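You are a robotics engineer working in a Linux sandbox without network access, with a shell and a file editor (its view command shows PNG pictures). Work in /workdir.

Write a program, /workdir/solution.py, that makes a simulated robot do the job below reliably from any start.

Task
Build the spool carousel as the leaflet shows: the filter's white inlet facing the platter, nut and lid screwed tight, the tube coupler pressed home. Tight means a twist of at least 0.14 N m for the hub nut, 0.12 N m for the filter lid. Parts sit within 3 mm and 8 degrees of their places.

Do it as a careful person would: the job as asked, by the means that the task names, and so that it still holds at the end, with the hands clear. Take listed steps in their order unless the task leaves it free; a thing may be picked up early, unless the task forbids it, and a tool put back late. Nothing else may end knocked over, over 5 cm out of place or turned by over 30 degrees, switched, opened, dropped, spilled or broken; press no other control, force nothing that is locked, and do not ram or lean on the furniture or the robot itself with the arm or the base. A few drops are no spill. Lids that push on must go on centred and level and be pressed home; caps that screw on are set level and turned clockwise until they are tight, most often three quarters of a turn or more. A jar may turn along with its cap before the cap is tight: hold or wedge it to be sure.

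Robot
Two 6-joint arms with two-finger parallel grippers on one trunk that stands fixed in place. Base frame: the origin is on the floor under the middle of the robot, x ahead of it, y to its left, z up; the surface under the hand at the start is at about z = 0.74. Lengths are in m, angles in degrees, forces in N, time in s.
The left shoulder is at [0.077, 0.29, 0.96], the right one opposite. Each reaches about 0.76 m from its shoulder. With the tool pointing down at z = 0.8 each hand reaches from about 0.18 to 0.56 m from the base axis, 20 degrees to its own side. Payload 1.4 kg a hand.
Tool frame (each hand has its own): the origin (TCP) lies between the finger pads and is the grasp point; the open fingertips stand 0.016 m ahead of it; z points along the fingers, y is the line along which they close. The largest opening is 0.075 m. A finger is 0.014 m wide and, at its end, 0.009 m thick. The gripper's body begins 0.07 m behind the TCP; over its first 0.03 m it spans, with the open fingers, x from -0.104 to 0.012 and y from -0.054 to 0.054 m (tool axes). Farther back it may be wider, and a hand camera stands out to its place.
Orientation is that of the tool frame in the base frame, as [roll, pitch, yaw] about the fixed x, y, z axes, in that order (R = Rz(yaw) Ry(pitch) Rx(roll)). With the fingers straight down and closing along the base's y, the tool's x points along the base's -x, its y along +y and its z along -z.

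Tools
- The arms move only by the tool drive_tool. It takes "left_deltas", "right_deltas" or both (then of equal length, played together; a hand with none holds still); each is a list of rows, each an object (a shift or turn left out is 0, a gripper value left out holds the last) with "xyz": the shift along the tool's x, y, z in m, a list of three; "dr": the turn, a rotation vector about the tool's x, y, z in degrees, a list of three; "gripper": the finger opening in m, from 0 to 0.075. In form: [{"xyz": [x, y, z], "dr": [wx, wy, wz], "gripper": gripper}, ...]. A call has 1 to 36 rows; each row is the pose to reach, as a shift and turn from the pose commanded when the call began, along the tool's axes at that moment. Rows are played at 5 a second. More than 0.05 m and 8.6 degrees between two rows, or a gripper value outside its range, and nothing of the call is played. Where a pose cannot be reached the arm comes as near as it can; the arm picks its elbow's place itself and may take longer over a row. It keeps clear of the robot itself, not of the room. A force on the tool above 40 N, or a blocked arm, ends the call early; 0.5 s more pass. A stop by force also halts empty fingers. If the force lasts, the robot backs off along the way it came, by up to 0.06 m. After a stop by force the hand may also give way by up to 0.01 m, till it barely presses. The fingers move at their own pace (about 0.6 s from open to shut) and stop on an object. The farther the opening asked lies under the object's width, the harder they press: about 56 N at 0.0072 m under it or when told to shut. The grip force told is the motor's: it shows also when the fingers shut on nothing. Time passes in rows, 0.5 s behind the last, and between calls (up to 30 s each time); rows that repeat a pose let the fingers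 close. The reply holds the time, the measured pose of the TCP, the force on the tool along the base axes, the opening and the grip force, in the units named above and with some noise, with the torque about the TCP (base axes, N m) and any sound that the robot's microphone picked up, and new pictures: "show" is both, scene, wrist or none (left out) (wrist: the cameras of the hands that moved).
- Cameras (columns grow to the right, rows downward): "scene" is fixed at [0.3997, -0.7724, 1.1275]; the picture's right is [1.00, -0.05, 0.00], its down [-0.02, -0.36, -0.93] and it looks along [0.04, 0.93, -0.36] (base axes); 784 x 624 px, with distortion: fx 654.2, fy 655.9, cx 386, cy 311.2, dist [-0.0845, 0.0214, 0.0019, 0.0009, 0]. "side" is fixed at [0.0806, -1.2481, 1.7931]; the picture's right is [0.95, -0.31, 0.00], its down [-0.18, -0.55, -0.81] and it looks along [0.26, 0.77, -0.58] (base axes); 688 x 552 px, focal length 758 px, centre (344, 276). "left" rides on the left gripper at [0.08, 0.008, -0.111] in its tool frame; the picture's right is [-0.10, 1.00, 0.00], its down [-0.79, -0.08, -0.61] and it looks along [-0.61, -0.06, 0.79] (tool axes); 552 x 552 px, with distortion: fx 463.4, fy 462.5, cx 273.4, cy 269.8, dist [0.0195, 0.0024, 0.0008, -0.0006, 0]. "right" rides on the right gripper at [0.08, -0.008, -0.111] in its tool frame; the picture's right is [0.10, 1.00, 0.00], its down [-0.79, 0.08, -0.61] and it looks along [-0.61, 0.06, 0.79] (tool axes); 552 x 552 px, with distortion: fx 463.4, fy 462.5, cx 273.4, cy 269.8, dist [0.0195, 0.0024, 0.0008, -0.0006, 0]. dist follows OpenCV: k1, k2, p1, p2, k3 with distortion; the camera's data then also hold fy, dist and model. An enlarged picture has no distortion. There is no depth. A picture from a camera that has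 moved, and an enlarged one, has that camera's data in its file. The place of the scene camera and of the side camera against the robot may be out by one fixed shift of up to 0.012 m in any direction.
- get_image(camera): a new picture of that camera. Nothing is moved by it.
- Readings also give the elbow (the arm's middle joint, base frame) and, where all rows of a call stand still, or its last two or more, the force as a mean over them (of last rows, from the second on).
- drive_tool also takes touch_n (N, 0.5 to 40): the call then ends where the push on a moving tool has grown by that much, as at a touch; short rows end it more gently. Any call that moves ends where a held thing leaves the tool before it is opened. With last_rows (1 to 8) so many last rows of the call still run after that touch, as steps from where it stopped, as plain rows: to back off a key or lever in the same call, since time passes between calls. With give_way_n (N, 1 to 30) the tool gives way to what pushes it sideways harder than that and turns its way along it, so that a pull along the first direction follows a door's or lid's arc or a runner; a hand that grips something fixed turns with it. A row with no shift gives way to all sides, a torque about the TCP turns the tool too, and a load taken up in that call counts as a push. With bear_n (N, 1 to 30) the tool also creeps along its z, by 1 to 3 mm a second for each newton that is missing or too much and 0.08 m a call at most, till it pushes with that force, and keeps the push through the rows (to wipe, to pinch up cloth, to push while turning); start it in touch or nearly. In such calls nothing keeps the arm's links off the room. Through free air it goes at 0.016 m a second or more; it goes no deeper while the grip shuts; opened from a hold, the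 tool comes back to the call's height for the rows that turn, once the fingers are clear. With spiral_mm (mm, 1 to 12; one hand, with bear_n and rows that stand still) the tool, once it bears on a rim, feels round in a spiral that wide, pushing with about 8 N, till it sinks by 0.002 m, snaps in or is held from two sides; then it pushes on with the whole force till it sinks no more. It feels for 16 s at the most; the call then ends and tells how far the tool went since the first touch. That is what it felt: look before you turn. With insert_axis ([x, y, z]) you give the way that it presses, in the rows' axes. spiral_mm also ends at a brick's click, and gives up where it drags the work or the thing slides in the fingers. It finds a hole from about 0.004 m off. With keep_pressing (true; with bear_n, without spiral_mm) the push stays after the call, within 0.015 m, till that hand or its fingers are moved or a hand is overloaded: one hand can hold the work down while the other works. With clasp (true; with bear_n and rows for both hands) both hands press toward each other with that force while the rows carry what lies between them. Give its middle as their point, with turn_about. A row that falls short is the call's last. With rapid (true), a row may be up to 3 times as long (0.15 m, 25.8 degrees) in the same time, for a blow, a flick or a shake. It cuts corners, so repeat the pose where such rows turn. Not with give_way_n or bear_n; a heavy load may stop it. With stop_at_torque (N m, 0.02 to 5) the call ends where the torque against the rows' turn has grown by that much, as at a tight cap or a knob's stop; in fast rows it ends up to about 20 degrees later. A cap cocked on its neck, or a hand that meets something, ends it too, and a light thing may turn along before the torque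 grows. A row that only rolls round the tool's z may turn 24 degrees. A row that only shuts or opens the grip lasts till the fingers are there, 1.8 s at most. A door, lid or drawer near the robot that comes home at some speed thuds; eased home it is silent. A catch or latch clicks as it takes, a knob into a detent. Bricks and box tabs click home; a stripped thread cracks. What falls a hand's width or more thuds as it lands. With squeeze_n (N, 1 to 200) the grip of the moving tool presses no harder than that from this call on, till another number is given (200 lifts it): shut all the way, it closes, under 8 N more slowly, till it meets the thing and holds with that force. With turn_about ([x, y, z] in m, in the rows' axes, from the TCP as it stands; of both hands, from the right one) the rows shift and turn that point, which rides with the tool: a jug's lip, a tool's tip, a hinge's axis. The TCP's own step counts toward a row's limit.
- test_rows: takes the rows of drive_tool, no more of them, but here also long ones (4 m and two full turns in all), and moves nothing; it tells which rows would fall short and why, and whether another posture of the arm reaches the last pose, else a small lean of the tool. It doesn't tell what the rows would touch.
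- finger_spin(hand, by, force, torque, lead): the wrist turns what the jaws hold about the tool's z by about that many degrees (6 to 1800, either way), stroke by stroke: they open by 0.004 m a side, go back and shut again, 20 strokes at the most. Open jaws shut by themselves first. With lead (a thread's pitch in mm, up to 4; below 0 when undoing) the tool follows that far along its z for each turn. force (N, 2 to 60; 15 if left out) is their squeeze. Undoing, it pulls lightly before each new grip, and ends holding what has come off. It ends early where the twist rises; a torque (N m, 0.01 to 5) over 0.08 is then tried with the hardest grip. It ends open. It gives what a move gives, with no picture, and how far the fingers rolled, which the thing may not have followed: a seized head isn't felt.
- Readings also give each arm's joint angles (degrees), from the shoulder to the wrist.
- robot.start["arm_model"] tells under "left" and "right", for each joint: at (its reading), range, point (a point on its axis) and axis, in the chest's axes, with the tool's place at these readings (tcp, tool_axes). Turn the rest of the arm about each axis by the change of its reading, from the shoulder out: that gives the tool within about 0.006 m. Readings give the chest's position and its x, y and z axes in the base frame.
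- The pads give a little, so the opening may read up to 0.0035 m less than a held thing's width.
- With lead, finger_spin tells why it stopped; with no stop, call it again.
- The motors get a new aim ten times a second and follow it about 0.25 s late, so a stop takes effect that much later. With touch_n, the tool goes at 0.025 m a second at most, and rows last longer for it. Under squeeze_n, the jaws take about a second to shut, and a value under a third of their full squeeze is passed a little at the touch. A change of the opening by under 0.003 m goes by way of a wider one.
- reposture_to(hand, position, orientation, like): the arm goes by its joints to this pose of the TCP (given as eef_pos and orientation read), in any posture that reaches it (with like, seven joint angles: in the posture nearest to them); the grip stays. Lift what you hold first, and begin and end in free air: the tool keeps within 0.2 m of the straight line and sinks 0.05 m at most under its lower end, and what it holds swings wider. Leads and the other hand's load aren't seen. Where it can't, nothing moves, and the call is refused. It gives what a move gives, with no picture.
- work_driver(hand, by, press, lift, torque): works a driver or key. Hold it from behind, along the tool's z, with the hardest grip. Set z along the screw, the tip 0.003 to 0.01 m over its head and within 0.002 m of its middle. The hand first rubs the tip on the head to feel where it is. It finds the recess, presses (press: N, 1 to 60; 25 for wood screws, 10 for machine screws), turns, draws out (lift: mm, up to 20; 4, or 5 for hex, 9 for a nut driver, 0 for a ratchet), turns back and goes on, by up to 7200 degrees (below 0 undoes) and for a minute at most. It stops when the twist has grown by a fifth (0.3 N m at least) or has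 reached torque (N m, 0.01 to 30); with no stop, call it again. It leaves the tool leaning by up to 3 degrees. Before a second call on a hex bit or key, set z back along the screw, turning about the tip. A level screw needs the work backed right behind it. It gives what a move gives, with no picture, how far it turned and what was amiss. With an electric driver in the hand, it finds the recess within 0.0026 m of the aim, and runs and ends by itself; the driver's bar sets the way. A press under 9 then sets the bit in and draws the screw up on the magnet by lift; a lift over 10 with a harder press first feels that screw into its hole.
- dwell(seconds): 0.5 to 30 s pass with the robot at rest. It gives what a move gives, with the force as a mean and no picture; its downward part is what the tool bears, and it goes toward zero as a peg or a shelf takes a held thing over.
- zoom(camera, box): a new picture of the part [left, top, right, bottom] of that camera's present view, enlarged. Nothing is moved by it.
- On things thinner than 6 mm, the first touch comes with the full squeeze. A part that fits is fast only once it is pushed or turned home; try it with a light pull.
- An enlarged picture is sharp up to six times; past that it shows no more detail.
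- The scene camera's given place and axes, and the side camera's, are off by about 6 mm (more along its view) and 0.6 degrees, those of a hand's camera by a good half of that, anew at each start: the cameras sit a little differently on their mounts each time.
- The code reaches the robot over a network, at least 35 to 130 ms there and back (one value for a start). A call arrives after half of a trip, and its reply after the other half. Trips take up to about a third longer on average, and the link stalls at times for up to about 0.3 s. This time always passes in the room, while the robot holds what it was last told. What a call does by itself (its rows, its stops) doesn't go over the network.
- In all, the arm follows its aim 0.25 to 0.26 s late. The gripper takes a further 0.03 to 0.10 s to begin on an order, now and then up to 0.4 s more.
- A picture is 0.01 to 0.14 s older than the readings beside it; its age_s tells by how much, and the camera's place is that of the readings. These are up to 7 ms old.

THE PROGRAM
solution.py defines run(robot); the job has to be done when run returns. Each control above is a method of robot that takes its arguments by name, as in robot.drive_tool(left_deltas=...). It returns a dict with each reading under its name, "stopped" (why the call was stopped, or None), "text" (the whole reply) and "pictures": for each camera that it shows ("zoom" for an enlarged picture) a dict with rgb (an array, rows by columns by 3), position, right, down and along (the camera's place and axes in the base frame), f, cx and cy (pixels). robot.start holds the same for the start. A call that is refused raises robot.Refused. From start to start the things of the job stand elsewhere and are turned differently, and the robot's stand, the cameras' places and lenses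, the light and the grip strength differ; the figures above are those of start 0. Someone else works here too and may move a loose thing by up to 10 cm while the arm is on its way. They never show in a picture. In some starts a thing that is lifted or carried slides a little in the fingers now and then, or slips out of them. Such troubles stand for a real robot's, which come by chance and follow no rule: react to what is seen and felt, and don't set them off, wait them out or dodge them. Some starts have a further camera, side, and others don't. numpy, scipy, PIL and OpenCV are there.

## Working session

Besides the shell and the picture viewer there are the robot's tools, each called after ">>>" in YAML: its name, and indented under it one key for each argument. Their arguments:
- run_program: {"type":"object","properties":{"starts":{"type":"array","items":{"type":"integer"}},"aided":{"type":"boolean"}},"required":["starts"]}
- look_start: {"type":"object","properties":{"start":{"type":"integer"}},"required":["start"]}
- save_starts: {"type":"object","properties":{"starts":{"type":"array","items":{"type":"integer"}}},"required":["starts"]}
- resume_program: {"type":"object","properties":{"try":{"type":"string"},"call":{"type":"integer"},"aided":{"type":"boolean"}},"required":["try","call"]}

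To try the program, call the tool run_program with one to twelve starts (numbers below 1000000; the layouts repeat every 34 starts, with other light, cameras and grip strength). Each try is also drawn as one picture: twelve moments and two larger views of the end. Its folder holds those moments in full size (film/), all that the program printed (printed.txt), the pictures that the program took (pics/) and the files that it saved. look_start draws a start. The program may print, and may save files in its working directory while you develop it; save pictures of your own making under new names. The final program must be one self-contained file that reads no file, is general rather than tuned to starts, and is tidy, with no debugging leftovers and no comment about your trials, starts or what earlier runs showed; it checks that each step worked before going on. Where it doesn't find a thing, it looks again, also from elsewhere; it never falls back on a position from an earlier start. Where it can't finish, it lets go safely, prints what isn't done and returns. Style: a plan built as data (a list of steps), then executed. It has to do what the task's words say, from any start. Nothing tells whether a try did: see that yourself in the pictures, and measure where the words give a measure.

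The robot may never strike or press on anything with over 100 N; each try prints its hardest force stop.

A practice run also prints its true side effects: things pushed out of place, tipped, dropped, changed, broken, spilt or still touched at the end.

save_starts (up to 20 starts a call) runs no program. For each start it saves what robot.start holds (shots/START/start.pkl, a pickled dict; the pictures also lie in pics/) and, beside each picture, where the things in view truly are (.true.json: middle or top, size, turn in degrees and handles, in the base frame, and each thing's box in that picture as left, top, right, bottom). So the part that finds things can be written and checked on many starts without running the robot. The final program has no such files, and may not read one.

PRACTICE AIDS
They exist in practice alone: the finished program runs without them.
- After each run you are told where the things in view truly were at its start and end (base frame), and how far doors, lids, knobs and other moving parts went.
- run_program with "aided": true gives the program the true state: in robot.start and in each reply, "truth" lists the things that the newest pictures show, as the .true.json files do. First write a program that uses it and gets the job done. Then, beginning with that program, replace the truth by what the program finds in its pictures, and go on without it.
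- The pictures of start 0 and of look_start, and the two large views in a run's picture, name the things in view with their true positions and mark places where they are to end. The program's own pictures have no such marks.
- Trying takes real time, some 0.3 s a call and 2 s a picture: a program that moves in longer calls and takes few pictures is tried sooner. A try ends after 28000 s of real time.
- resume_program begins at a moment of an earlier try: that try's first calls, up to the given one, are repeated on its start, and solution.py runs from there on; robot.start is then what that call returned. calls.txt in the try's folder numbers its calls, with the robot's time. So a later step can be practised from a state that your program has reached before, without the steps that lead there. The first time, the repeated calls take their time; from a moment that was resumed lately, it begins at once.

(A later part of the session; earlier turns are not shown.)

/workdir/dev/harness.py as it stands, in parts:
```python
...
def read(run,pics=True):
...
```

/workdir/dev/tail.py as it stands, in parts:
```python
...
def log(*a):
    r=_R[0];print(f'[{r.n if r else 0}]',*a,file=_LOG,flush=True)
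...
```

View /workdir/tmp/m.png

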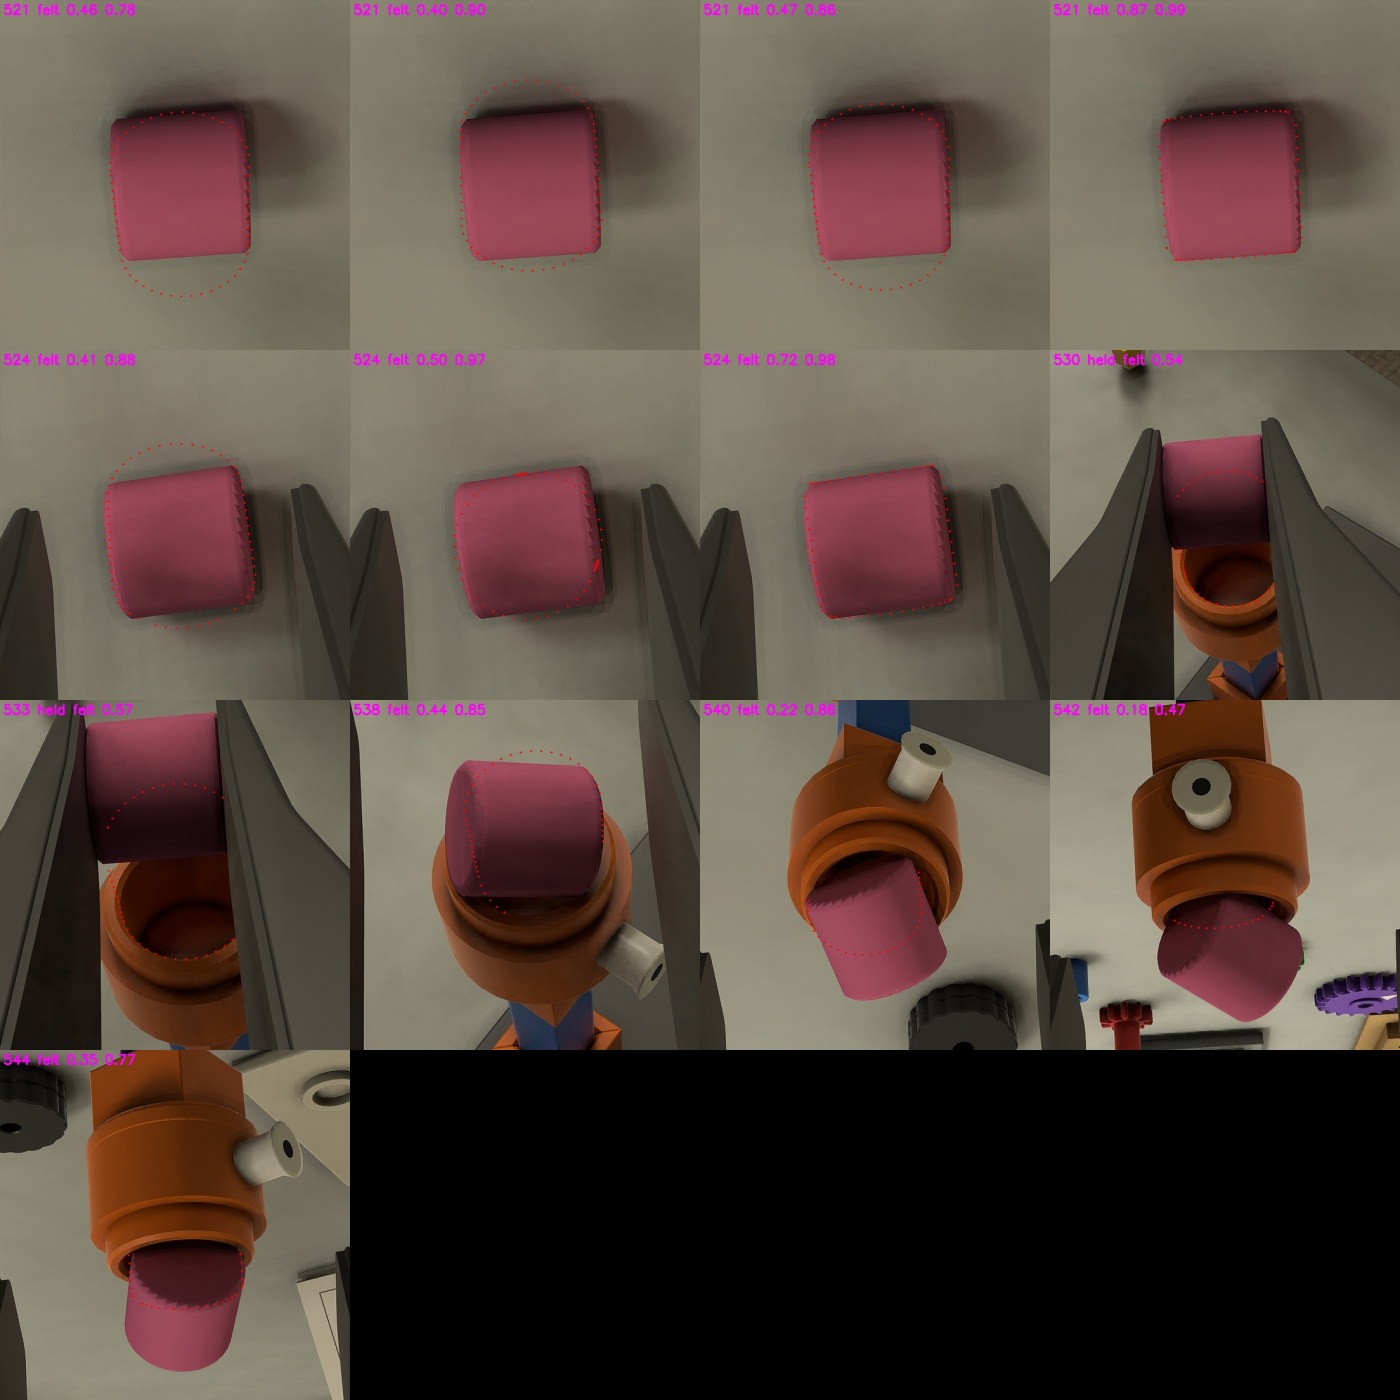

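```bash
cd /workdir; cat src/g_finding.py
```

```text
# ---------------------------------------------------------------------------------------------
# Finding things
# ---------------------------------------------------------------------------------------------

BENCH = ((0.15, 0.80), (-0.58, 0.58))
FARTHEST = 0.55
ON_THE_LEVEL = [0.01, 0.01, 1e-6, 1e-5, 1e-5, 20 * DEG]


@dataclass(eq=False)
class Thing:
    """Something on the table; `wound` is how many degrees it has been screwed on, `fast` that it is tight or snapped in."""
    kind: str
    pose: np.ndarray
    wound: float = 0.0
    fast: bool = False

    @property
    def shape(self):
        return SHAPES[self.kind]

    @property
    def middle(self):
        return apply(self.pose, self.shape.middle)

    @property
    def top(self):
        return apply(self.pose, self.shape.corners)[:, 2].max()

    @property
    def upright(self):
        return self.pose[2, 2] > 0.9

    @property
    def hold(self):
        kind = KINDS[self.kind]
        return kind.fallen if kind.fallen and not self.upright else kind.hold


def models(things, without=None):
    return [(t.shape, t.pose) for t in things if t is not without]


def on_bench(point):
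    return all(low < value < high for value, (low, high) in zip(point, BENCH))


def level_grid(step, height=TABLE, bounds=BENCH):
    x, y = np.meshgrid(*(np.arange(*b, step) for b in bounds), indexing='ij')
    return np.stack([x, y, np.full_like(x, height)], -1)


def blobs(view, colour, height, areas):
    """Where patches of a colour lie, taken to be at `height`, with an area in the given range."""
    mask = cv2.morphologyEx(view.mask(colour).astype(np.uint8), cv2.MORPH_CLOSE, np.ones((5, 5), np.uint8))
    _, _, stats, centres = cv2.connectedComponentsWithStats(mask)
    found = []
    for area, centre in zip(stats[1:, cv2.CC_STAT_AREA], centres[1:]):
        if area >= 8:
            point = view.on_level(centre, height)
            if areas[0] < area * view.pixel_size(point) ** 2 < areas[1] and on_bench(point):
                found.append(point)
    return found


def spots(view, spot, height):
    """Where a disc is brighter (or darker) than every part of a ring round it, and by how much."""
    cell, (x0, x1), (y0, y1) = min(spot.disc / 2, 2.5), *BENCH
    ground = np.array([[0, cell * MM, x0], [cell * MM, 0, y0], [0, 0, height]]) - np.outer(view.eye, UP)
    onto = view.matrix @ view.place[:3, :3].T @ ground
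    size = int((y1 - y0) / MM / cell), int((x1 - x0) / MM / cell)
    inner, outer = (cv2.warpPerspective(pick(spot.sign * view.image, 2), onto, size, flags=cv2.INTER_LINEAR | cv2.WARP_INVERSE_MAP,
                                        borderValue=border) for pick, border in ((np.min, -999), (np.max, 0)))
    reach = round(spot.ring / cell)
    ring = cv2.circle(np.zeros((2 * reach + 1,) * 2, np.uint8), (reach, reach), reach, 1)
    contrast = cv2.blur(inner, (int(1.5 * spot.disc / cell) | 1,) * 2) - cv2.dilate(cv2.blur(outer, (3, 3)), ring)
    rows, columns = np.nonzero((contrast > spot.least) & (contrast == cv2.dilate(contrast, np.ones_like(ring))))
    pixels = np.c_[columns, rows, np.ones(len(rows))] @ onto.T
    return [(view.on_level(pixel[:2] / pixel[2], height), strength)
            for pixel, strength in zip(pixels, contrast[rows, columns]) if 0 < pixel[2] < FARTHEST]


def floor_under(point, things):
    """The height of the table, or of a plate that lies above it, under a point."""
    heights = [TABLE]
    for thing in things:
        if thing.kind in ('base', 'tray', 'platter'):
            corners, local = thing.shape.solids[0].corners(), apply(inv(thing.pose), point)
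            inside = ((local > corners.min(0)) & (local < corners.max(0)))[:2].all()
            if inside and (thing.kind != 'platter' or 0.017 < np.hypot(*local[:2]) < thing.shape.radius):
                heights.append(thing.pose[2, 3] + corners[:, 2].max())
    return max(heights)


def hints(view, kind, rest, things):
    """For each hint in a picture of a part that lies in the manner of `rest`: the poses that it may have."""
    shape, cue = SHAPES[kind], KINDS[kind].cue
    if kind == 'tray':
        held = [(TRAY_SEATS[t.kind][:3, 3], t.pose[:3, 3]) for t in things if t.kind in TRAY_SEATS]
        pairs = [(seat, point, bearing(other - point) - bearing(other_seat - seat))
                 for (seat, point), (other_seat, other) in combinations(held, 2)
                 if abs(np.linalg.norm((other - point)[:2]) - np.linalg.norm(other_seat - seat)) < 0.02]
        return [[pose(p=[*point[:2], TABLE]) @ spin(angle + turn * DEG) @ pose(p=[*-seat[:2], 0]) for turn in range(-8, 9, 4)]
                for seat, point, angle in pairs[:1]]
    if isinstance(cue, Spot):
        mark = apply(rest, UP * cue.height * MM)
        points = [point for point, _ in spots(view, cue, TABLE + mark[2])]
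    else:
        coloured = shape.colours == cue
        mark, area = apply(rest, shape.dots[coloured].mean(0)), shape.area * coloured.mean()
        points = blobs(view, cue, TABLE + mark[2], (0.05 * area, 0.75 * area))
    period = shape.period if rest[2, 2] > 0.9 else np.pi if len(shape.solids) == 1 else 2 * np.pi
    turns = np.arange(-16, 17, 4) * DEG if kind == 'leaflet' else np.arange(1e-6, period + 2e-6, min(period / 2, 0.006 / shape.size) or 1)
    found = []
    for point in points:
        floor = TABLE if kind in TRAY_SEATS and rest is KINDS[kind].rests[0] else floor_under(point, things)
        point = view.on_level(view.project(point), floor + mark[2])
        if view.shows(point[None] + UP * 0.002, models(things)).all():
            found.append([pose(p=[*point[:2], floor]) @ spin(turn) @ pose(p=[*-mark[:2], 0]) @ rest for turn in turns])
    return found


def in_the_way(view, shape, T, things):
    """The models of those things that may hide some of a shape, or of what is just round it."""
    sight = apply(T, shape.middle) - view.eye
    return models(t for t in things for aside in [t.middle - view.eye]
                  if aside @ aside - (aside @ unit(sight)) ** 2 < (t.shape.size + shape.size + 0.015) ** 2)


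def spill(view, shape, T, colour, others):
    """The share of the ground just round a shape that has the shape's colour."""
    middle = apply(T, shape.middle)
    reach = np.linalg.norm((apply(T, shape.corners) - middle)[:, :2], axis=1).max()
    ring = middle + polar(reach + 5 * MM, np.arange(24) * 15 * DEG, 0.0)
    return view.share(colour, ring, others + [(shape, T)])


def best_guess(view, kind, guesses, things, reach=0.012):
    """The (score, pose) of the best of some guesses at a part's pose. A true find scores about 0.6."""
    shape, cue = SHAPES[kind], KINDS[kind].cue
    others = in_the_way(view, shape, guesses[0], things)
    if cue in HUES and kind != 'leaflet' and spill(view, shape, guesses[0], cue, others) > 0.3:
        return 0.0, guesses[0]
    shares = np.array([colour_share(view, shape, T, others) for T in guesses[::4]]).repeat(4)
    tried = [slide(view, shape, T, reach, others) for T, share in zip(guesses, shares) if share > max(0.3, 0.6 * shares.max())]
    T, edges = max(tried, key=lambda pair: pair[1] * (0.5 + colour_share(view, shape, pair[0], others)), default=(guesses[0], 0.0))
    if edges > 0.3:
        T = fit_edges([view], shape, T, ON_THE_LEVEL, 3 * MM, others).pose
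        edges = slide(view, shape, T, 0, others)[1]
    return edges * colour_share(view, shape, T, others), T


def glints(view, things):
    """The (score, pose) of each likely ball in a picture. From afar its outline is too faint to go by."""
    glint, found, circle = KINDS['ball'].cue, [], polar(1.0, np.arange(16) * 22.5 * DEG, 0.0)
    for point, contrast in spots(view, glint, TABLE + glint.height * MM):
        floor = floor_under(point, things)
        point = view.on_level(view.project(point), floor + glint.height * MM)
        T = pose(p=[*point[:2], floor])
        others = in_the_way(view, SHAPES['ball'], T, things)
        if view.shows(np.r_[[point], point + 0.002 * circle], others).all() and view.share('steel', point + 0.006 * circle, others) > 0.75:
            found.append((min(contrast / 55, 1) * min(0.3 + view.share('table', point + 0.022 * circle, others), 1), T))
    return found


def likeness(view, kind, T, others):
    """How much a part's surface looks as it should in an enlarged picture, from 0 to 1.

    A ball's is mottled, except where it mirrors the plain table.
    """
    if kind != 'ball':
        return colour_share(view, SHAPES[kind], T, others)
    middle, count = apply(T, SHAPES[kind].middle), np.arange(150)
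    outward = unit(unit(view.eye - middle) + UP * (T[2, 3] < TABLE + 3 * MM))
    patch = polar(np.sqrt(count / 150) * 5.5 * MM, count * 2.4, 0.0)[:, None] + polar(0.25 * MM, np.arange(6) * 60 * DEG, 0.0)
    points = middle + outward * SHAPES[kind].radius + patch @ view.place[:3, :3].T
    seen = view.shows(points[:, 0], others)
    return min(np.median(view.sample(view.image, view.project(points))[seen].std(1).mean(1)) / 7.8, 1) if seen.sum() > 30 else 0.0


def sightings(view, kind, rest, things):
    if kind == 'ball':
        return glints(view, things)
    return [best_guess(view, kind, guesses, things) for guesses in hints(view, kind, rest, things)]


def leaning(view, part, floor):
    """Poses in which a part may lean on an edge, all of them where a picture shows it."""
    turned = spin(heading(part.pose)) @ pose(p=-part.shape.middle)
    poses = [pose(rot(polar(tilt * DEG, way * DEG, 0.0))) @ turned for tilt, way in product((20, 45), range(0, 360, 45))]
    return [shifted(T, view.on_level(view.project(part.middle), floor - apply(T, part.shape.corners)[:, 2].min())) for T in poses]


def taken(point, things):
    """Whether a part is already known to lie at a point. On a wide one that is built in, another may have fallen."""
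    return any(np.linalg.norm((t.middle - point)[:2]) < min(t.shape.radius, 0.02 if t.pose[2, 3] > TABLE + 0.004 else 1) + 0.004
               for t in things if t.kind not in ('base', 'tray', 'leaflet'))


def search(views, kind, things):
    """The (score, pose) of each place at which the pictures agree on a part of some kind, the best first."""
    shape, found = SHAPES[kind], []
    for rest in KINDS[kind].rests:
        marks = [(score, T, view) for view in views for score, T in sightings(view, kind, rest, things) if score > 0.15]
        marks = [mark for mark in marks if not taken(apply(mark[1], shape.middle), things)]
        marks.sort(key=lambda mark: -mark[0] / mark[2].pixel_size(mark[1][:3, 3]) ** 0.5)
        while marks:
            _, T, best = marks[0]
            near = [np.linalg.norm(apply(mark[1], shape.middle) - apply(T, shape.middle)) < 0.014 for mark in marks]
            scores = {view: score for score, _, view in reversed([m for m, n in zip(marks, near) if n])}
            marks = [m for m, n in zip(marks, near) if not n]
            dots, limit = apply(T, shape.dots[::10]), min(1.6 * best.pixel_size(T[:3, 3]), FARTHEST / best.focus[0])
            for view in views:
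                if view.pixel_size(T[:3, 3]) < limit and view.shows(dots, in_the_way(view, shape, T, things)).mean() > 0.9:
                    scores.setdefault(view, 0.0)
            found.append((np.mean(sorted(scores.values())[-3:]) * (1 - 0.1 / len(scores)) * (1 if rest[2, 2] > 0.9 or kind == 'felt' else 0.7), T))
        if kind != 'felt' and any(score > 0.55 for score, _ in found):
            break
    return sorted(found, key=lambda pair: -pair[0])


def refine(views, thing, things):
    """A thing's pose from the nearest few pictures together; one alone misjudges how far off a tall or long thing is."""
    shape, others, dots = thing.shape, models(things, thing), apply(thing.pose, thing.shape.dots[::10])
    near = sorted((view for view in views if view.shows(dots).mean() > 0.6), key=lambda view: view.pixel_size(thing.middle))[:4]
    guesses = [thing.pose] + [slide(view, shape, thing.pose, 0.015, others)[0] for view in near]
    return max((fit_edges(near, shape, T, ON_THE_LEVEL, 3 * MM, others) for T in guesses), key=lambda fit: fit.share).pose


def fit_base(view, guesses):
    """Fits the base from some rough guesses, allowing for an uncalibrated camera. Gives the best fit if it is any good."""
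    shape, best = SHAPES['base'], None
    for T in guesses:
        T = slide(view, shape, T, 0.025)[0]
        for start in (10, 6, 3):
            fit = fit_edges([view], shape, T, [0.02] * 3 + [3 * DEG] * 3, start * MM)
            T = fit.pose
        if fit.seen > 120 and fit.share > (best.share if best else 0.55):
            best = fit
            if best.share > 0.85:
                break
    return best


def find_base(view):
    """Searches a picture for the base by its orange socket."""
    guesses = [pose(rot(UP * a), [*point[:2], TABLE]) @ at(-120)
               for point in blobs(view, 'orange', TABLE + 0.016, (120e-6, 1400e-6)) for a in np.arange(0, 360, 7.5) * DEG]
    shares = np.array([colour_share(view, SHAPES['base'], T) for T in guesses])
    return fit_base(view, [guesses[i] for i in np.argsort(-shares)[:6] if shares[i] > 0.55])


def find_pushed_base(view, was, others):
    """The best fit of the base round a pose that it has been pushed from; `others` gives what hides it at any pose."""
    shape, span = SHAPES['base'], np.linspace(-0.1, 0.1, 7)
    guesses = [shifted(was, [x, y, 0]) @ spin(turn * DEG) for x, y, turn in product(span, span, range(-20, 21, 5)) if np.hypot(x, y) < 0.125]
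    tried = [slide(view, shape, T, 0.02, others(T)) for T in guesses]
    tried.sort(key=lambda pair: (0.2 - pair[1]) * min(outline(view, shape, pair[0], others(pair[0]))[2].sum(), 120))
    fits = [fit_edges([view], shape, T, [0.01, 0.01, MM, 0.3 * DEG, 0.3 * DEG, 8 * DEG], 5 * MM, others(T)) for T, _ in tried[:20]]
    return max(fits, key=lambda fit: (fit.share - 0.5) * fit.seen)


def find_wall(views):
    """How far to the left the table's grey gives way to the wall's warmer tint."""
    grid = level_grid(0.004, bounds=((0.32, 0.72), (0.34, 0.70)))[::3]
    rise, count = np.zeros(grid.shape[1] - 8), np.zeros(grid.shape[1] - 8)
    for view in views:
        red, _, blue = np.moveaxis(view.sample(view.image, view.project(grid)), -1, 0)
        tint = np.where(view.shows(grid.reshape(-1, 3)).reshape(red.shape), (red - blue) / (red + blue + 1), np.nan)
        steps = np.clip(tint[:, 8:] - tint[:, :-8], -0.02, 0.02)
        rise, count = rise + np.nansum(steps, 0), count + np.isfinite(steps).sum(0)
    return grid[0, np.convolve(rise / (count + 5), np.ones(7), 'same').argmax() + 4, 1]


def find_clutter(views, things):
    """Boxes round the coloured things that are not of the kit."""
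    cells = level_grid(0.005, TABLE + 0.01)
    votes = np.zeros(cells.shape[:2])
    for view in views:
        pixels = view.project(cells)
        inside = ((pixels > 0) & (pixels < view.size - 1)).all(-1)
        u, v = pixels[inside].round().astype(int).T
        votes[inside] += view.mask('vivid')[v, u] - 1.0 * view.mask('table')[v, u]
    known = Room([box for t in things for box in footprints(t.shape, t.pose)], wall=1.0).distance(cells - UP * 0.009)
    count, labels = cv2.connectedComponents(((votes > 0) & (known > 0.015)).astype(np.uint8))
    patches = [cells[labels == k][:, :2].astype(np.float32) for k in range(1, count)]
    return [(*centre, angle * DEG, size[0] / 2, size[1] / 2, 0.005, TABLE + 0.03)
            for centre, size, angle in (cv2.minAreaRect(patch) for patch in patches if len(patch) >= 4)]
```

```bash
cd /workdir; cat src/d_vision.py; cat dev/lib.py
```

```text
# ---------------------------------------------------------------------------------------------
# Pictures
# ---------------------------------------------------------------------------------------------

GREY = 170
HUES = {'red': (350, 372), 'orange': (12, 33), 'yellow': (33, 62), 'green': (85, 145),
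        'teal': (150, 190), 'blue': (198, 238), 'pink': (315, 350)}


def hidden(points, eye, models):
    """Which points are hidden from an eye by any of some (shape, pose) pairs."""
    hit = np.zeros(len(points), bool)
    for shape, T in models:
        if not hit.all():
            hit[~hit] = shape.blocks((points[~hit] - T[:3, 3]) @ T[:3, :3], (eye - T[:3, 3]) @ T[:3, :3])
    return hit


class View:
    """A picture, its lens, the camera's pose, and the (shape, pose) pairs that hide things in it."""

    def __init__(self, picture, place=None, blockers=(), white=(1, 1, 1)):
        self.rgb, self.blockers = np.asarray(picture['rgb']), list(blockers)
        self.focus = np.array([picture['f'], picture.get('fy', picture['f'])], float)
        self.centre = np.array([picture['cx'], picture['cy']], float)
        self.matrix = np.r_[np.c_[np.diag(self.focus), self.centre], [UP]]
        self.lens = np.array(picture.get('dist', np.zeros(5)), float)
        u, _, v = np.linalg.svd(np.array([picture['right'], picture['down'], picture['along']]).T)
        self.told = pose(u @ v, picture['position'])
        self.place = self.told if place is None else place
        self.image = 22 * np.sqrt(cv2.GaussianBlur((self.rgb / np.array(white)).astype(np.float32), (0, 0), 0.6))
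        self.size = np.array(self.rgb.shape[1::-1])
        self.enlarged, self.masks, self.fields = not self.lens.any(), {}, {}
        self.allowed = np.ones(self.rgb.shape[:2], np.float32)

    @property
    def balanced(self):
        return np.square(self.image / 22)

    @property
    def eye(self):
        return self.place[:3, 3]

    def project(self, points):
        local = (points - self.eye) @ self.place[:3, :3]
        x, y = (local[..., k] / np.maximum(local[..., 2], 1e-3) for k in (0, 1))
        k1, k2, p1, p2, k3 = self.lens
        r2 = np.minimum(x * x + y * y, 2.0)
        gain = 1 + r2 * (k1 + r2 * (k2 + r2 * k3))
        bent = [x * gain + 2 * p1 * x * y + p2 * (r2 + 2 * x * x), y * gain + p1 * (r2 + 2 * y * y) + 2 * p2 * x * y]
        return np.stack(bent, -1) * self.focus + self.centre

    def ray(self, pixel):
        x, y = cv2.undistortPoints(np.array([[pixel]], float), self.matrix, self.lens)[0, 0]
        return self.place[:3, :3] @ [x, y, 1]

    def on_level(self, pixel, height):
        ray = self.ray(pixel)
        return self.eye + ray * (height - self.eye[2]) / min(ray[2], -1e-3)

    def pixel_size(self, point):
        return max((point - self.eye) @ self.place[:3, 2], 0.01) / self.focus[0]

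    def shows(self, points, others=(), border=3):
        """Which points lie in the picture and are not hidden."""
        pixels = self.project(points)
        seen = ((pixels > border) & (pixels < self.size - 1 - border)).all(1)
        seen[seen] = ~hidden(points[seen], self.eye, self.blockers + list(others))
        return seen

    def mask(self, colour):
        """The pixels of a colour; 'dark' and 'pale' are the greys below and above the table's."""
        if not self.masks:
            hue, saturation, value = cv2.split(cv2.cvtColor(self.balanced, cv2.COLOR_RGB2HSV))
            grey = (saturation < 0.36) | (value < 30)
            level = max(np.percentile(value[grey], 75), 0.7 * GREY) if grey.any() else GREY
            coloured = (saturation > 0.3) & (value > 30)
            self.masks = {name: ((hue - low) % 360 < high - low) & coloured for name, (low, high) in HUES.items()}
            self.masks.update(dark=(grey & (value < 0.62 * level)), pale=grey & (value > 0.4 * level), steel=grey,
                              table=grey & (value > 0.62 * level), vivid=(saturation > 0.5) & (value > 70), black=value < 45)
        return self.masks[colour]

    def confine(self, shape):
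        """From now on only those edges count that lie beside one of a shape's colours, or in deep shadow."""
        own, black, vivid = (cv2.dilate(np.any([self.mask(c) for c in colours], 0).astype(np.float32), np.ones((7, 7)))
                             for colours in ([solid.colour for solid in shape.solids], ['black'], ['vivid']))
        self.allowed, self.fields = np.maximum(own, black - vivid), {}

    def share(self, colour, points, others=()):
        """The share of those points that the picture shows which have some colour."""
        u, v = self.project(points[self.shows(points, others)]).round().astype(int).T
        return self.mask(colour)[v, u].sum() / (len(u) + 1)

    def sample(self, image, pixels):
        pixels = pixels.astype(np.float32)
        return cv2.remap(image, pixels[..., 0], pixels[..., 1], cv2.INTER_LINEAR, borderMode=cv2.BORDER_REPLICATE)

    def slopes(self, shrink):
        """The direction of the edge at each pixel of the shrunken picture, as a vector with twice its angle."""
        if shrink not in self.fields:
            blur, faint = (0.6, 8) if self.enlarged else (0.8, 25)
            small, allowed = (cv2.resize(image, None, fx=1 / shrink, fy=1 / shrink, interpolation=cv2.INTER_AREA)
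                              for image in (self.image, self.allowed))
            dx, dy = (cv2.Sobel(cv2.GaussianBlur(small, (0, 0), blur), -1, *d) / 8 for d in ((1, 0), (0, 1)))
            turned = np.stack([(dx * dx - dy * dy).mean(2), (2 * dx * dy).mean(2)])
            self.fields[shrink] = np.pad(allowed * turned / (np.hypot(*turned) + faint), ((0, 0), (40, 42), (40, 42)))
        return self.fields[shrink]

    def steps(self, pixels, normals, reach):
        """Offsets and strengths of the three sharpest steps along each normal."""
        along = np.arange(-reach - 1, reach + 1.01, 0.5)
        line = pixels[:, None] + normals[:, None] * along[:, None]
        aside = normals[:, None, ::-1] * [1.5, -1.5]
        profile = sum(self.sample(self.image, line + k * aside) for k in (-1, 0, 1)) / 3
        slope = np.linalg.norm(profile[:, 2:] - profile[:, :-2], axis=2) / 3 ** 0.5
        before, here, after = slope[:, :-2], slope[:, 1:-1], slope[:, 2:]
        peaks = np.where((here > before) & (here >= after), here, 0) * self.sample(self.allowed, line[:, 2:-2])
        offsets = along[2:-2] + 0.25 * (before - after) / np.minimum(before - 2 * here + after, -1e-6)
        best = np.argsort(-peaks, 1)[:, :3]
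        return np.take_along_axis(offsets, best, 1), np.take_along_axis(peaks, best, 1)


def outline(view, shape, T, others=()):
    """The visible edges of a shape, in its own frame."""
    points, tangents, weights = shape.edges(apply(inv(T), view.eye))
    seen = view.shows(apply(T, points), others)
    return points[seen], tangents[seen], weights[seen]


def edge_pixels(view, T, points, tangents):
    pixels = view.project(apply(T, points))
    return pixels, unit(view.project(apply(T, points + 1e-4 * tangents)) - pixels)[:, ::-1] * [1, -1]


def colour_share(view, shape, T, others=()):
    """The share of a shape's visible surface that has the right colour in the picture."""
    dots, colours = shape.skin(apply(inv(T), view.eye))
    dots = apply(T, dots)
    seen = view.shows(dots, others)
    (u, v), colours = view.project(dots[seen]).round().astype(int).T, colours[seen]
    return sum(view.mask(c)[v, u][colours == c].sum() for c in set(colours)) / (len(u) + 1)


def slides(view, shape, T, reach, others=(), count=1):
    """Slides a shape level by up to `reach`. Gives the (pose, score) of the places where its edges fit best."""
    points, tangents, weights = outline(view, shape, T, others)
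    if len(points) < 12:
        return [(T, 0.0)]
    middle = apply(T, shape.middle)
    size = view.pixel_size(middle)
    cell = max(reach / 25, 0.3 * MM) if view.enlarged else max(reach / 14, 0.5 * MM)
    shrink = int(max(1, round(min(cell, shape.radius / 8) / size)))
    span = int(np.clip(reach / size / shrink, 2, 40))
    slopes = view.slopes(shrink)
    every = 1 + len(points) // 200
    pixels, normals = edge_pixels(view, T, points[::every], tangents[::every])
    cells = ((pixels + 0.5) / shrink).astype(int) + 40 - span
    windows = np.lib.stride_tricks.sliding_window_view(slopes, (2 * span + 1,) * 2, (1, 2))[:, cells[:, 1], cells[:, 0]]
    doubled = np.stack([normals[:, 0] ** 2 - normals[:, 1] ** 2, 2 * normals.prod(1)]) * weights[::every]
    scores = np.einsum('cn,cnij->ij', doubled, windows) / (weights[::every].sum() + 6)
    peaks, found = np.argwhere(scores == cv2.dilate(scores, np.ones((3, 3), np.uint8))), []
    for row, column in peaks[np.argsort(-scores[tuple(peaks.T)])[:count]]:
        ray = view.ray(view.project(middle) + (np.array([column, row]) - span) * shrink)
        level = ray[2] < -0.3 * np.linalg.norm(ray)
        depth = (middle[2] - view.eye[2]) / ray[2] if level else size * view.focus[0]
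        found.append((shifted(T, view.eye + ray * depth - middle), scores[row, column]))
    return found


def slide(view, shape, T, reach, others=()):
    return slides(view, shape, T, reach, others)[0]


@dataclass
class Fit:
    """A pose found in pictures, with the information behind it and the share of its edges that were found."""
    pose: np.ndarray
    info: np.ndarray
    share: float
    seen: float


def fit_edges(views, shape, T, spread, start=2 * MM, others=(), prior=None):
    """Fits a shape's edges to pictures. `spread` is how far the pose may lie from `prior` (T if left out)."""
    prior = T if prior is None else prior
    stiffness = np.diag(1.0 / np.square(spread)) if np.ndim(spread) == 1 else np.linalg.inv(spread)
    for turn, scale in enumerate((1, 0.7, 0.5, 0.35, 0.2, 0.1, 0.05, 0, 0)):
        if turn % 3 == 0:
            outlines = [outline(view, shape, T, others) for view in views]
        info, pull, found, seen = np.zeros((6, 6)), np.zeros(6), 0.0, 0.0
        for view, (points, tangents, weights) in zip(views, outlines):
            if len(points) < 6:
                continue
            size = view.pixel_size(apply(T, shape.middle))
            width = max(start * scale / size, 0.9, 0.2 * MM / size)
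            pixels, normals = edge_pixels(view, T, points, tangents)
            offsets, strengths = view.steps(pixels, normals, np.ceil(2 * width))
            merit = np.where(strengths > 2, np.minimum(strengths, 15), 0) * np.exp(-0.5 * (offsets / width) ** 2)
            best = np.arange(len(points)), merit.argmax(1)
            miss, trust = offsets[best], np.clip((strengths[best] - 2) / 5, 0, 1)
            world = apply(T, points)
            local = apply(inv(view.place), world)
            across = np.c_[normals, -(normals * local[:, :2]).sum(1) / local[:, 2]] * view.focus[0] / local[:, 2:]
            across = across @ view.place[:3, :3].T
            J = np.c_[across, np.cross(world - T[:3, 3], across)]
            weight = weights * trust / (1 + (miss / (0.45 * width)) ** 2) ** 2 * min(1, 50 / weights.sum())
            weight = weight / (0.35 * width) ** 2
            info += J.T @ (J * weight[:, None])
            pull += J.T @ (weight * miss)
            found += (weights * trust * (abs(miss) < 0.8 * width)).sum()
            seen += weights.sum()
        T = nudged(T, np.linalg.solve(info + stiffness, pull + stiffness @ difference(prior, T)))
    return Fit(T, info, found / (seen + 1e-9), seen)


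def best_fit(view, shape, tried, spread, others=(), prior=None):
    """Fits a shape from the most promising of some (pose, score) pairs, and then from the best at other places."""
    fits, starts = [], []
    for T, _ in sorted(tried, key=lambda pair: -pair[1]):
        if len(starts) < 3 or min(np.linalg.norm(T[:3, 3] - start[:3, 3]) for start in starts) > 2 * MM:
            starts.append(T)
            fits.append(fit_edges([view], shape, T, spread, 1.5 * MM, others, prior))
        if fits[-1].share > 0.88 or len(fits) == 9:
            break
    return max(fits, key=lambda fit: fit.share)


def best_turn(view, fit, spread, others, widest=180):
    """Turns a fit of the housing to where its inlet shows, if that is clearly elsewhere."""
    def evidence(T):
        hiding = others + [(CUP, T)]
        return (slide(view, INLET, T, 0, hiding)[1] - 0.2) * min(outline(view, INLET, T, hiding)[2].sum(), 25)

    T = max((fit.pose @ spin(turn * DEG) for turn in range(-widest, widest, 3)), key=evidence)
    clear = evidence(T) > max(evidence(fit.pose), 0.5) + 2.5
    return fit_edges([view], SHAPES['housing'], T, spread, 1.5 * MM, others) if clear else fit


def fit_rod(view, shape, T, shifts, spread, others, pull=0.008):
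    """Fits a long shape that may be shifted from T in several ways. Its sides match almost anywhere, so the fit
    must also have its colour end at its foot; and it loses `pull` for each mm that it strays."""
    def merit(fit):
        points, tangents, _ = outline(view, shape, fit.pose, others)
        foot = points[(abs(tangents[:, 2]) < 0.1) & (points[:, 2] < shape.corners[:, 2].min() + 2 * MM)]
        within, beyond = (view.share(shape.solids[0].colour, apply(fit.pose, foot + UP * d * MM)) for d in (1.5, -1.5))
        step = difference(fit.pose, T)
        return fit.share + (within - beyond) / 4 - pull * np.linalg.norm(step[:3]) / MM - 0.02 * np.linalg.norm(step[3:5]) / DEG

    guesses = [slide(view, shape, shifted(T, shift), 0.0015, others)[0] for shift in shifts]
    return max((fit_edges([view], shape, guess, spread, 1.3 * MM, others, T) for guess in guesses), key=merit)
"""loads the src files into one namespace (development only)"""
import glob,os,sys,pickle,time
sys.path.insert(0,'/workdir/tmp')
from montage import montage
for _f in sorted(glob.glob(os.environ.get('SRC','/workdir/src')+'/[a-y]_*.py')):
    exec(compile(open(_f).read(),_f,'exec'),globals())
np.set_printoptions(precision=2,suppress=True,linewidth=190)
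def overlay(view,items,sc=1.0,box=None,r=1):
    im=cv2.resize(view.rgb[:,:,::-1].copy(),None,fx=sc,fy=sc,interpolation=cv2.INTER_CUBIC)
    for k,it in enumerate(items):
        shape,T=it[:2];P,D,w=outline(view,shape,T,it[2] if len(it)>2 else ())
        if len(P)==0: continue
        for p,x in zip(view.project(apply(T,P)),w):
            cv2.circle(im,tuple(int(round(v*8)) for v in (p+.5)*sc-.5),8*r,[(0,0,255),(255,0,255),(0,255,0)][k%3] if x>.9 else (255,128,0),-1,cv2.LINE_AA,3)
    if box is not None:
        c=(view.project(box[0])*sc).astype(int);h=int(box[1]/view.pixel_size(box[0])*sc)
        im=cv2.getRectSubPix(im,(2*h,2*h),tuple(map(float,c)));im=cv2.resize(im,(box[2],box[2]),interpolation=cv2.INTER_AREA)
    return im
from harness import *
def load_run(run):
    """calibrated arms and all wrist views of a run"""
    out=pickle.load(open(f'/workdir/runs/{run}/out.pkl','rb'));R=Replay(run)
    A={h:Arm(R,h,s) for h,s in(('left',1),('right',-1))}
    for h,a in A.items(): a.mount=out[h]['mount'];a.white=out[h]['white'];a.adjust(out[h]['errors'])
    V={}
    for i,(nm,kw,r) in enumerate(read(run)):
        if nm in('drive_tool','reposture_to') and isinstance(r,dict):
            h=kw.get('hand') or ('left' if 'left_deltas' in kw else 'right');a=A[h];a.take(r)
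            if h in r['pictures']: V[i]=a.look();V[i].who=h
    for h,a in A.items():
        balance_white(a,[v for v in V.values() if v.who==h][:8])
    for i,v in V.items(): V[i]=A[v.who].view(*v.source);V[i].who=v.who
    return out,A,V
import json,re
NAMES={'ball cage':'cage','spool platter':'platter','ball bearing':'bearing','brass washer':'washer','filter post':'post','hub adapter':'adapter','filter housing':'housing','hub nut':'nut','felt wiper':'felt','steel ball':'ball','carousel base':'base'}
def truth(run,base):
    """true start poses, carried into the frame in which the base is at `base`"""
    s=int(re.search(r'start(\d+)',run).group(1))%34
    th=json.load(open(f'/workdir/shots/{s}/pics/000_scene.true.json'))['things']
    P=[(NAMES.get(t['name'],t['name']),pose(rot(UP*t['yaw']*DEG),[*t['centre'][:2],t['foot_top_z'][0]]),t) for t in th]
    G=base@inv(P[0][1]@at(-34))
    return [(n,G@T,t) for n,T,t in P[1:]]
def mosaic(V,h=0,xr=(.8,.1),yr=(.62,-.62),px=.001):
    X,Y=np.meshgrid(np.arange(*xr,-px),np.arange(*yr,-px),indexing='ij');P=np.stack([X,Y,0*X+TABLE+h],-1)
    acc=np.zeros(P.shape);best=np.zeros(X.shape)
    for v in V:
        uv=v.project(P);ok=cv2.resize(v.shows(P[::5,::5].reshape(-1,3)).reshape(P[::5,::5].shape[:2]).astype(np.uint8),X.shape[::-1],interpolation=cv2.INTER_NEAREST)>0
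        w=ok/(.1+np.linalg.norm(P[...,:2]-v.eye[:2],axis=-1));m=w>best;best[m]=w[m];acc[m]=v.sample(v.balanced,uv)[m]
    return np.clip(acc[:,:,::-1]*1.1,0,255).astype(np.uint8)
def shots(run,match):
    """(entry, view) for the debug pictures of a run whose text matches"""
    f=open(f'/workdir/runs/{run}/fits.pkl','rb');E=[]
    while True:
        try:E.append(pickle.load(f))
        except EOFError:break
    E=[e for e in E if re.search(match,e['text'])];want={e['n'] for e in E}|{e['n']-1 for e in E};pics={};n=-1
    for nm,kw,r in read(run,False):
        if isinstance(r,dict):
            n+=1
            if n in want: pics[n]=r['pictures']
    for e in E:
        wide=e['text'].startswith('base')
        c=[p for k in(e['n'],e['n']-1) for nm,p in pics.get(k,{}).items() if (nm!='zoom')==wide]
        if not c: continue
        p=dict(c[0],rgb=cv2.imdecode(c[0]['rgb'],1))
        v=View(p,e['place'],[(Hand(e['opening']),e['tool']),(SHELF,np.eye(4))],e.get('white',(.85,.87,.78)));v.tool=e['tool'];v.source=(p,None,None,e['opening'])
        k,T,ot=e['poses'][0];e.update(kind=k,T=T,others=[(SHAPES[a],b) for a,b in ot]);yield e,v
def log(*a): print(*a)
def show(*a): pass
def side_look(*a): pass
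def step_text(T,T0,axes=None):
    d=difference(T,T0);d=d if axes is None else axes.T@d
    return '(%.1f %.1f %.1f | %.1f %.1f %.1f)'%(*d[:3]/MM,*d[3:]/DEG)
def tool_text(T): return 'at %.0f %.0f %.0f yaw %.0f pitch %.0f'%(*T[:3,3]/MM,bearing(T[:3,1])/DEG-90,-np.arctan2(T[2,0],-T[2,2])/DEG)
class _U(pickle.Unpickler):
    def persistent_load(s,k): return None if k=='robot' else globals()[k]
def state(run,step):
    """the bench as it was at a checkpoint"""
    t=[float(re.search(r' t ([\d.]+)',l).group(1)) for l in open(f'/workdir/runs/{run}/log.txt') if f'CHECKPOINT step {step} ' in l][0]
    F=sorted(glob.glob('/workdir/state/%.2f_*'%t),key=lambda f:abs(os.path.getmtime(f)-os.path.getmtime(f'/workdir/runs/{run}/log.txt')))
    if len(F)>1:
        keys={'%.2f_%.4f_%.4f'%(r['t'],r['left_eef_pos'][0],r['right_eef_pos'][0]) for nm,kw,r in read(run,False) if nm=='dwell'};F=[f for f in F if os.path.basename(f)[:-4] in keys]
    return _U(open(F[0],'rb')).load()[0]
import traceback
def sound(a): return ''
def step_text(T,T0,axes=None):
    d=difference(T,T0);d=d if axes is None else axes.T@d
    return '(%.1f %.1f %.1f | %.1f %.1f %.1f)'%(*d[:3]/MM,*d[3:]/DEG)
```

```bash
cd /workdir; python3 - <<'E'
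import re,glob,numpy as np,collections
S=collections.defaultdict(list);M=collections.defaultdict(list)
for d in sorted(glob.glob('runs/02[7-9]_start*')+glob.glob('runs/03[013]_start*')):
    for f in glob.glob(d+'/dbg/*held*'):
        pass
    L=open(d+'/log.txt').read().splitlines();kind=''
    for i,l in enumerate(L):
        m=re.match(r'\[(\d+)\] (\w+) (left|right) [\d.]+ at',l)
        if m: kind=m.group(2)
        if '  held' in l:
            s=float(l.split()[2])
            if '  slid' in L[i+1]: s=max(s,float(L[i+1].split()[2]))
            S[kind].append((s,d[5:],l.split()[0]))
        if '  shut' in l: M[kind].append(float(l.split()[2]))
for k,v in S.items():
    v.sort();print(k,len(v),np.percentile([x[0] for x in v],[5,25,50]).round(2),[(x[0],x[1].replace('_start','s')+x[2]) for x in v[:5]])
for k,v in M.items(): print(k,np.percentile(v,[0,3,25,50,75,97,100]).round(1))
print(sorted(M['felt']))
E
grep -h "measure felt" runs/02[7-9]_start*/log.txt runs/03[013]_start*/log.txt | awk '{print $4}' | sort -n | uniq -c | awk '{printf "%s:%s ",$2,$1}'
```

```text
cage 104 [0.53 0.72 0.78] [(0.26, '031s51[51]'), (0.28, '031s51[54]'), (0.33, '028s17[51]'), (0.36, '028s17[55]'), (0.39, '028s21[51]')]
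ball 666 [0.7  0.81 0.87] [(0.56, '031s66[154]'), (0.58, '031s66[177]'), (0.61, '029s23[135]'), (0.62, '028s20[179]'), (0.62, '030s31[133]')]
platter 90 [0.6  0.76 0.83] [(0.57, '029s28[201]'), (0.57, '031s42[235]'), (0.59, '028s15[384]'), (0.59, '028s15[387]'), (0.6, '031s42[238]')]
adapter 90 [0.77 0.8  0.82] [(0.71, '031s42[253]'), (0.74, '029s23[236]'), (0.76, '028s21[237]'), (0.77, '027s11[237]'), (0.77, '028s17[241]')]
bearing 111 [0.83 0.86 0.89] [(0.81, '028s15[428]'), (0.81, '028s22[266]'), (0.81, '033s134[295]'), (0.83, '030s27[289]'), (0.83, '031s66[271]')]
washer 118 [0.85 0.89 0.94] [(0.8, '030s24[282]'), (0.82, '027s8[424]'), (0.83, '030s30[273]'), (0.84, '027s8[420]'), (0.84, '027s8[428]')]
nut 106 [0.8  0.83 0.88] [(0.75, '027s9[282]'), (0.78, '027s13[311]'), (0.78, '027s13[314]'), (0.78, '027s7[284]'), (0.79, '031s42[330]')]
post 137 [0.71 0.81 0.87] [(0.46, '030s31[483]'), (0.48, '030s31[486]'), (0.64, '027s13[558]'), (0.65, '027s8[633]'), (0.68, '027s13[546]')]
housing 146 [0.68 0.72 0.78] [(0.64, '028s17[593]'), (0.64, '028s17[618]'), (0.66, '028s17[621]'), (0.66, '028s17[645]'), (0.67, '028s19[699]')]
felt 106 [0.85 0.94 1.  ] [(0.54, '033s41[530]'), (0.55, '030s24[578]'), (0.57, '033s41[533]'), (0.82, '029s23[570]'), (0.85, '029s23[600]')]
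lid 82 [0.88 0.92 0.95] [(0.84, '033s37[618]'), (0.86, '027s13[677]'), (0.86, '028s21[616]'), (0.88, '028s17[690]'), (0.88, '033s37[621]')]
coupler 83 [0.82 0.87 0.91] [(0.8, '029s29[652]'), (0.8, '033s134[699]'), (0.81, '028s18[639]'), (0.81, '028s22[657]'), (0.82, '028s22[661]')]
cage [22.4 22.5 22.7 22.7 22.8 23.1 23.1]
ball [16.9 17.  17.2 17.3 17.4 17.6 17.9]
platter [32.9 33.  33.1 33.2 33.4 33.7 33.8]
adapter [49.3 49.4 49.7 49.9 50.  50.3 50.3]
bearing [ 0.3 20.5 20.7 20.8 20.9 21.  21.1]
washer [ 6.4 18.5 18.7 18.8 19.  19.2 19.2]
nut [ 0.  26.4 26.6 26.7 26.9 27.1 27.4]
post [10.7 10.7 10.8 11.  11.1 11.3 11.4]
housing [30.6 30.7 30.9 31.  31.  31.4 32.8]
felt [ 0.  18.2 18.5 18.6 18.7 19.3 20.5]
lid [18.9 33.5 33.8 33.9 34.1 34.4 40.3]
coupler [ 2.2  2.5 12.4 12.5 12.7 12.9 13. ]
[0.0, 18.1, 18.3, 18.4, 18.4, 18.4, 18.4, 18.4, 18.4, 18.5, 18.5, 18.5, 18.5, 18.5, 18.5, 18.5, 18.6, 18.6, 18.6, 18.6, 18.6, 18.6, 18.6, 18.6, 18.6, 18.6, 18.6, 18.7, 18.7, 18.7, 18.7, 18.7, 18.7, 18.7, 18.7, 18.7, 18.8, 18.8, 18.8, 18.8, 18.8, 18.8, 18.8, 18.8, 19.1, 19.2, 19.3, 20.5]
0.09:1 0.10:1 0.12:1 0.14:1 0.17:1 0.18:2 0.19:2 0.21:2 0.22:4 0.23:2 0.24:4 0.25:2 0.26:2 0.27:4 0.28:1 0.29:3 0.30:6 0.31:2 0.32:6 0.33:6 0.34:7 0.35:5 0.36:2 0.37:3 0.38:2 0.39:2 0.40:3 0.41:1 0.43:1 0.44:1 0.45:1 0.46:3 0.47:2 0.48:5 0.49:2 0.50:1 0.51:3 0.52:1 0.53:5 0.54:1 0.55:4 0.56:5 0.57:6 0.58:3 0.59:5 0.60:6 0.61:4 0.62:4 0.63:1 0.64:2 0.65:2 0.72:3 0.73:1 0.76:2 0.77:2 0.79:1 0.81:3 0.82:1 0.83:2 0.84:1 0.85:3 0.86:4 0.87:3 0.89:4 0.90:3 0.91:2 0.92:3 0.93:5 0.94:3 0.95:3 0.96:6 0.97:9 0.98:17 1.00:47 
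```

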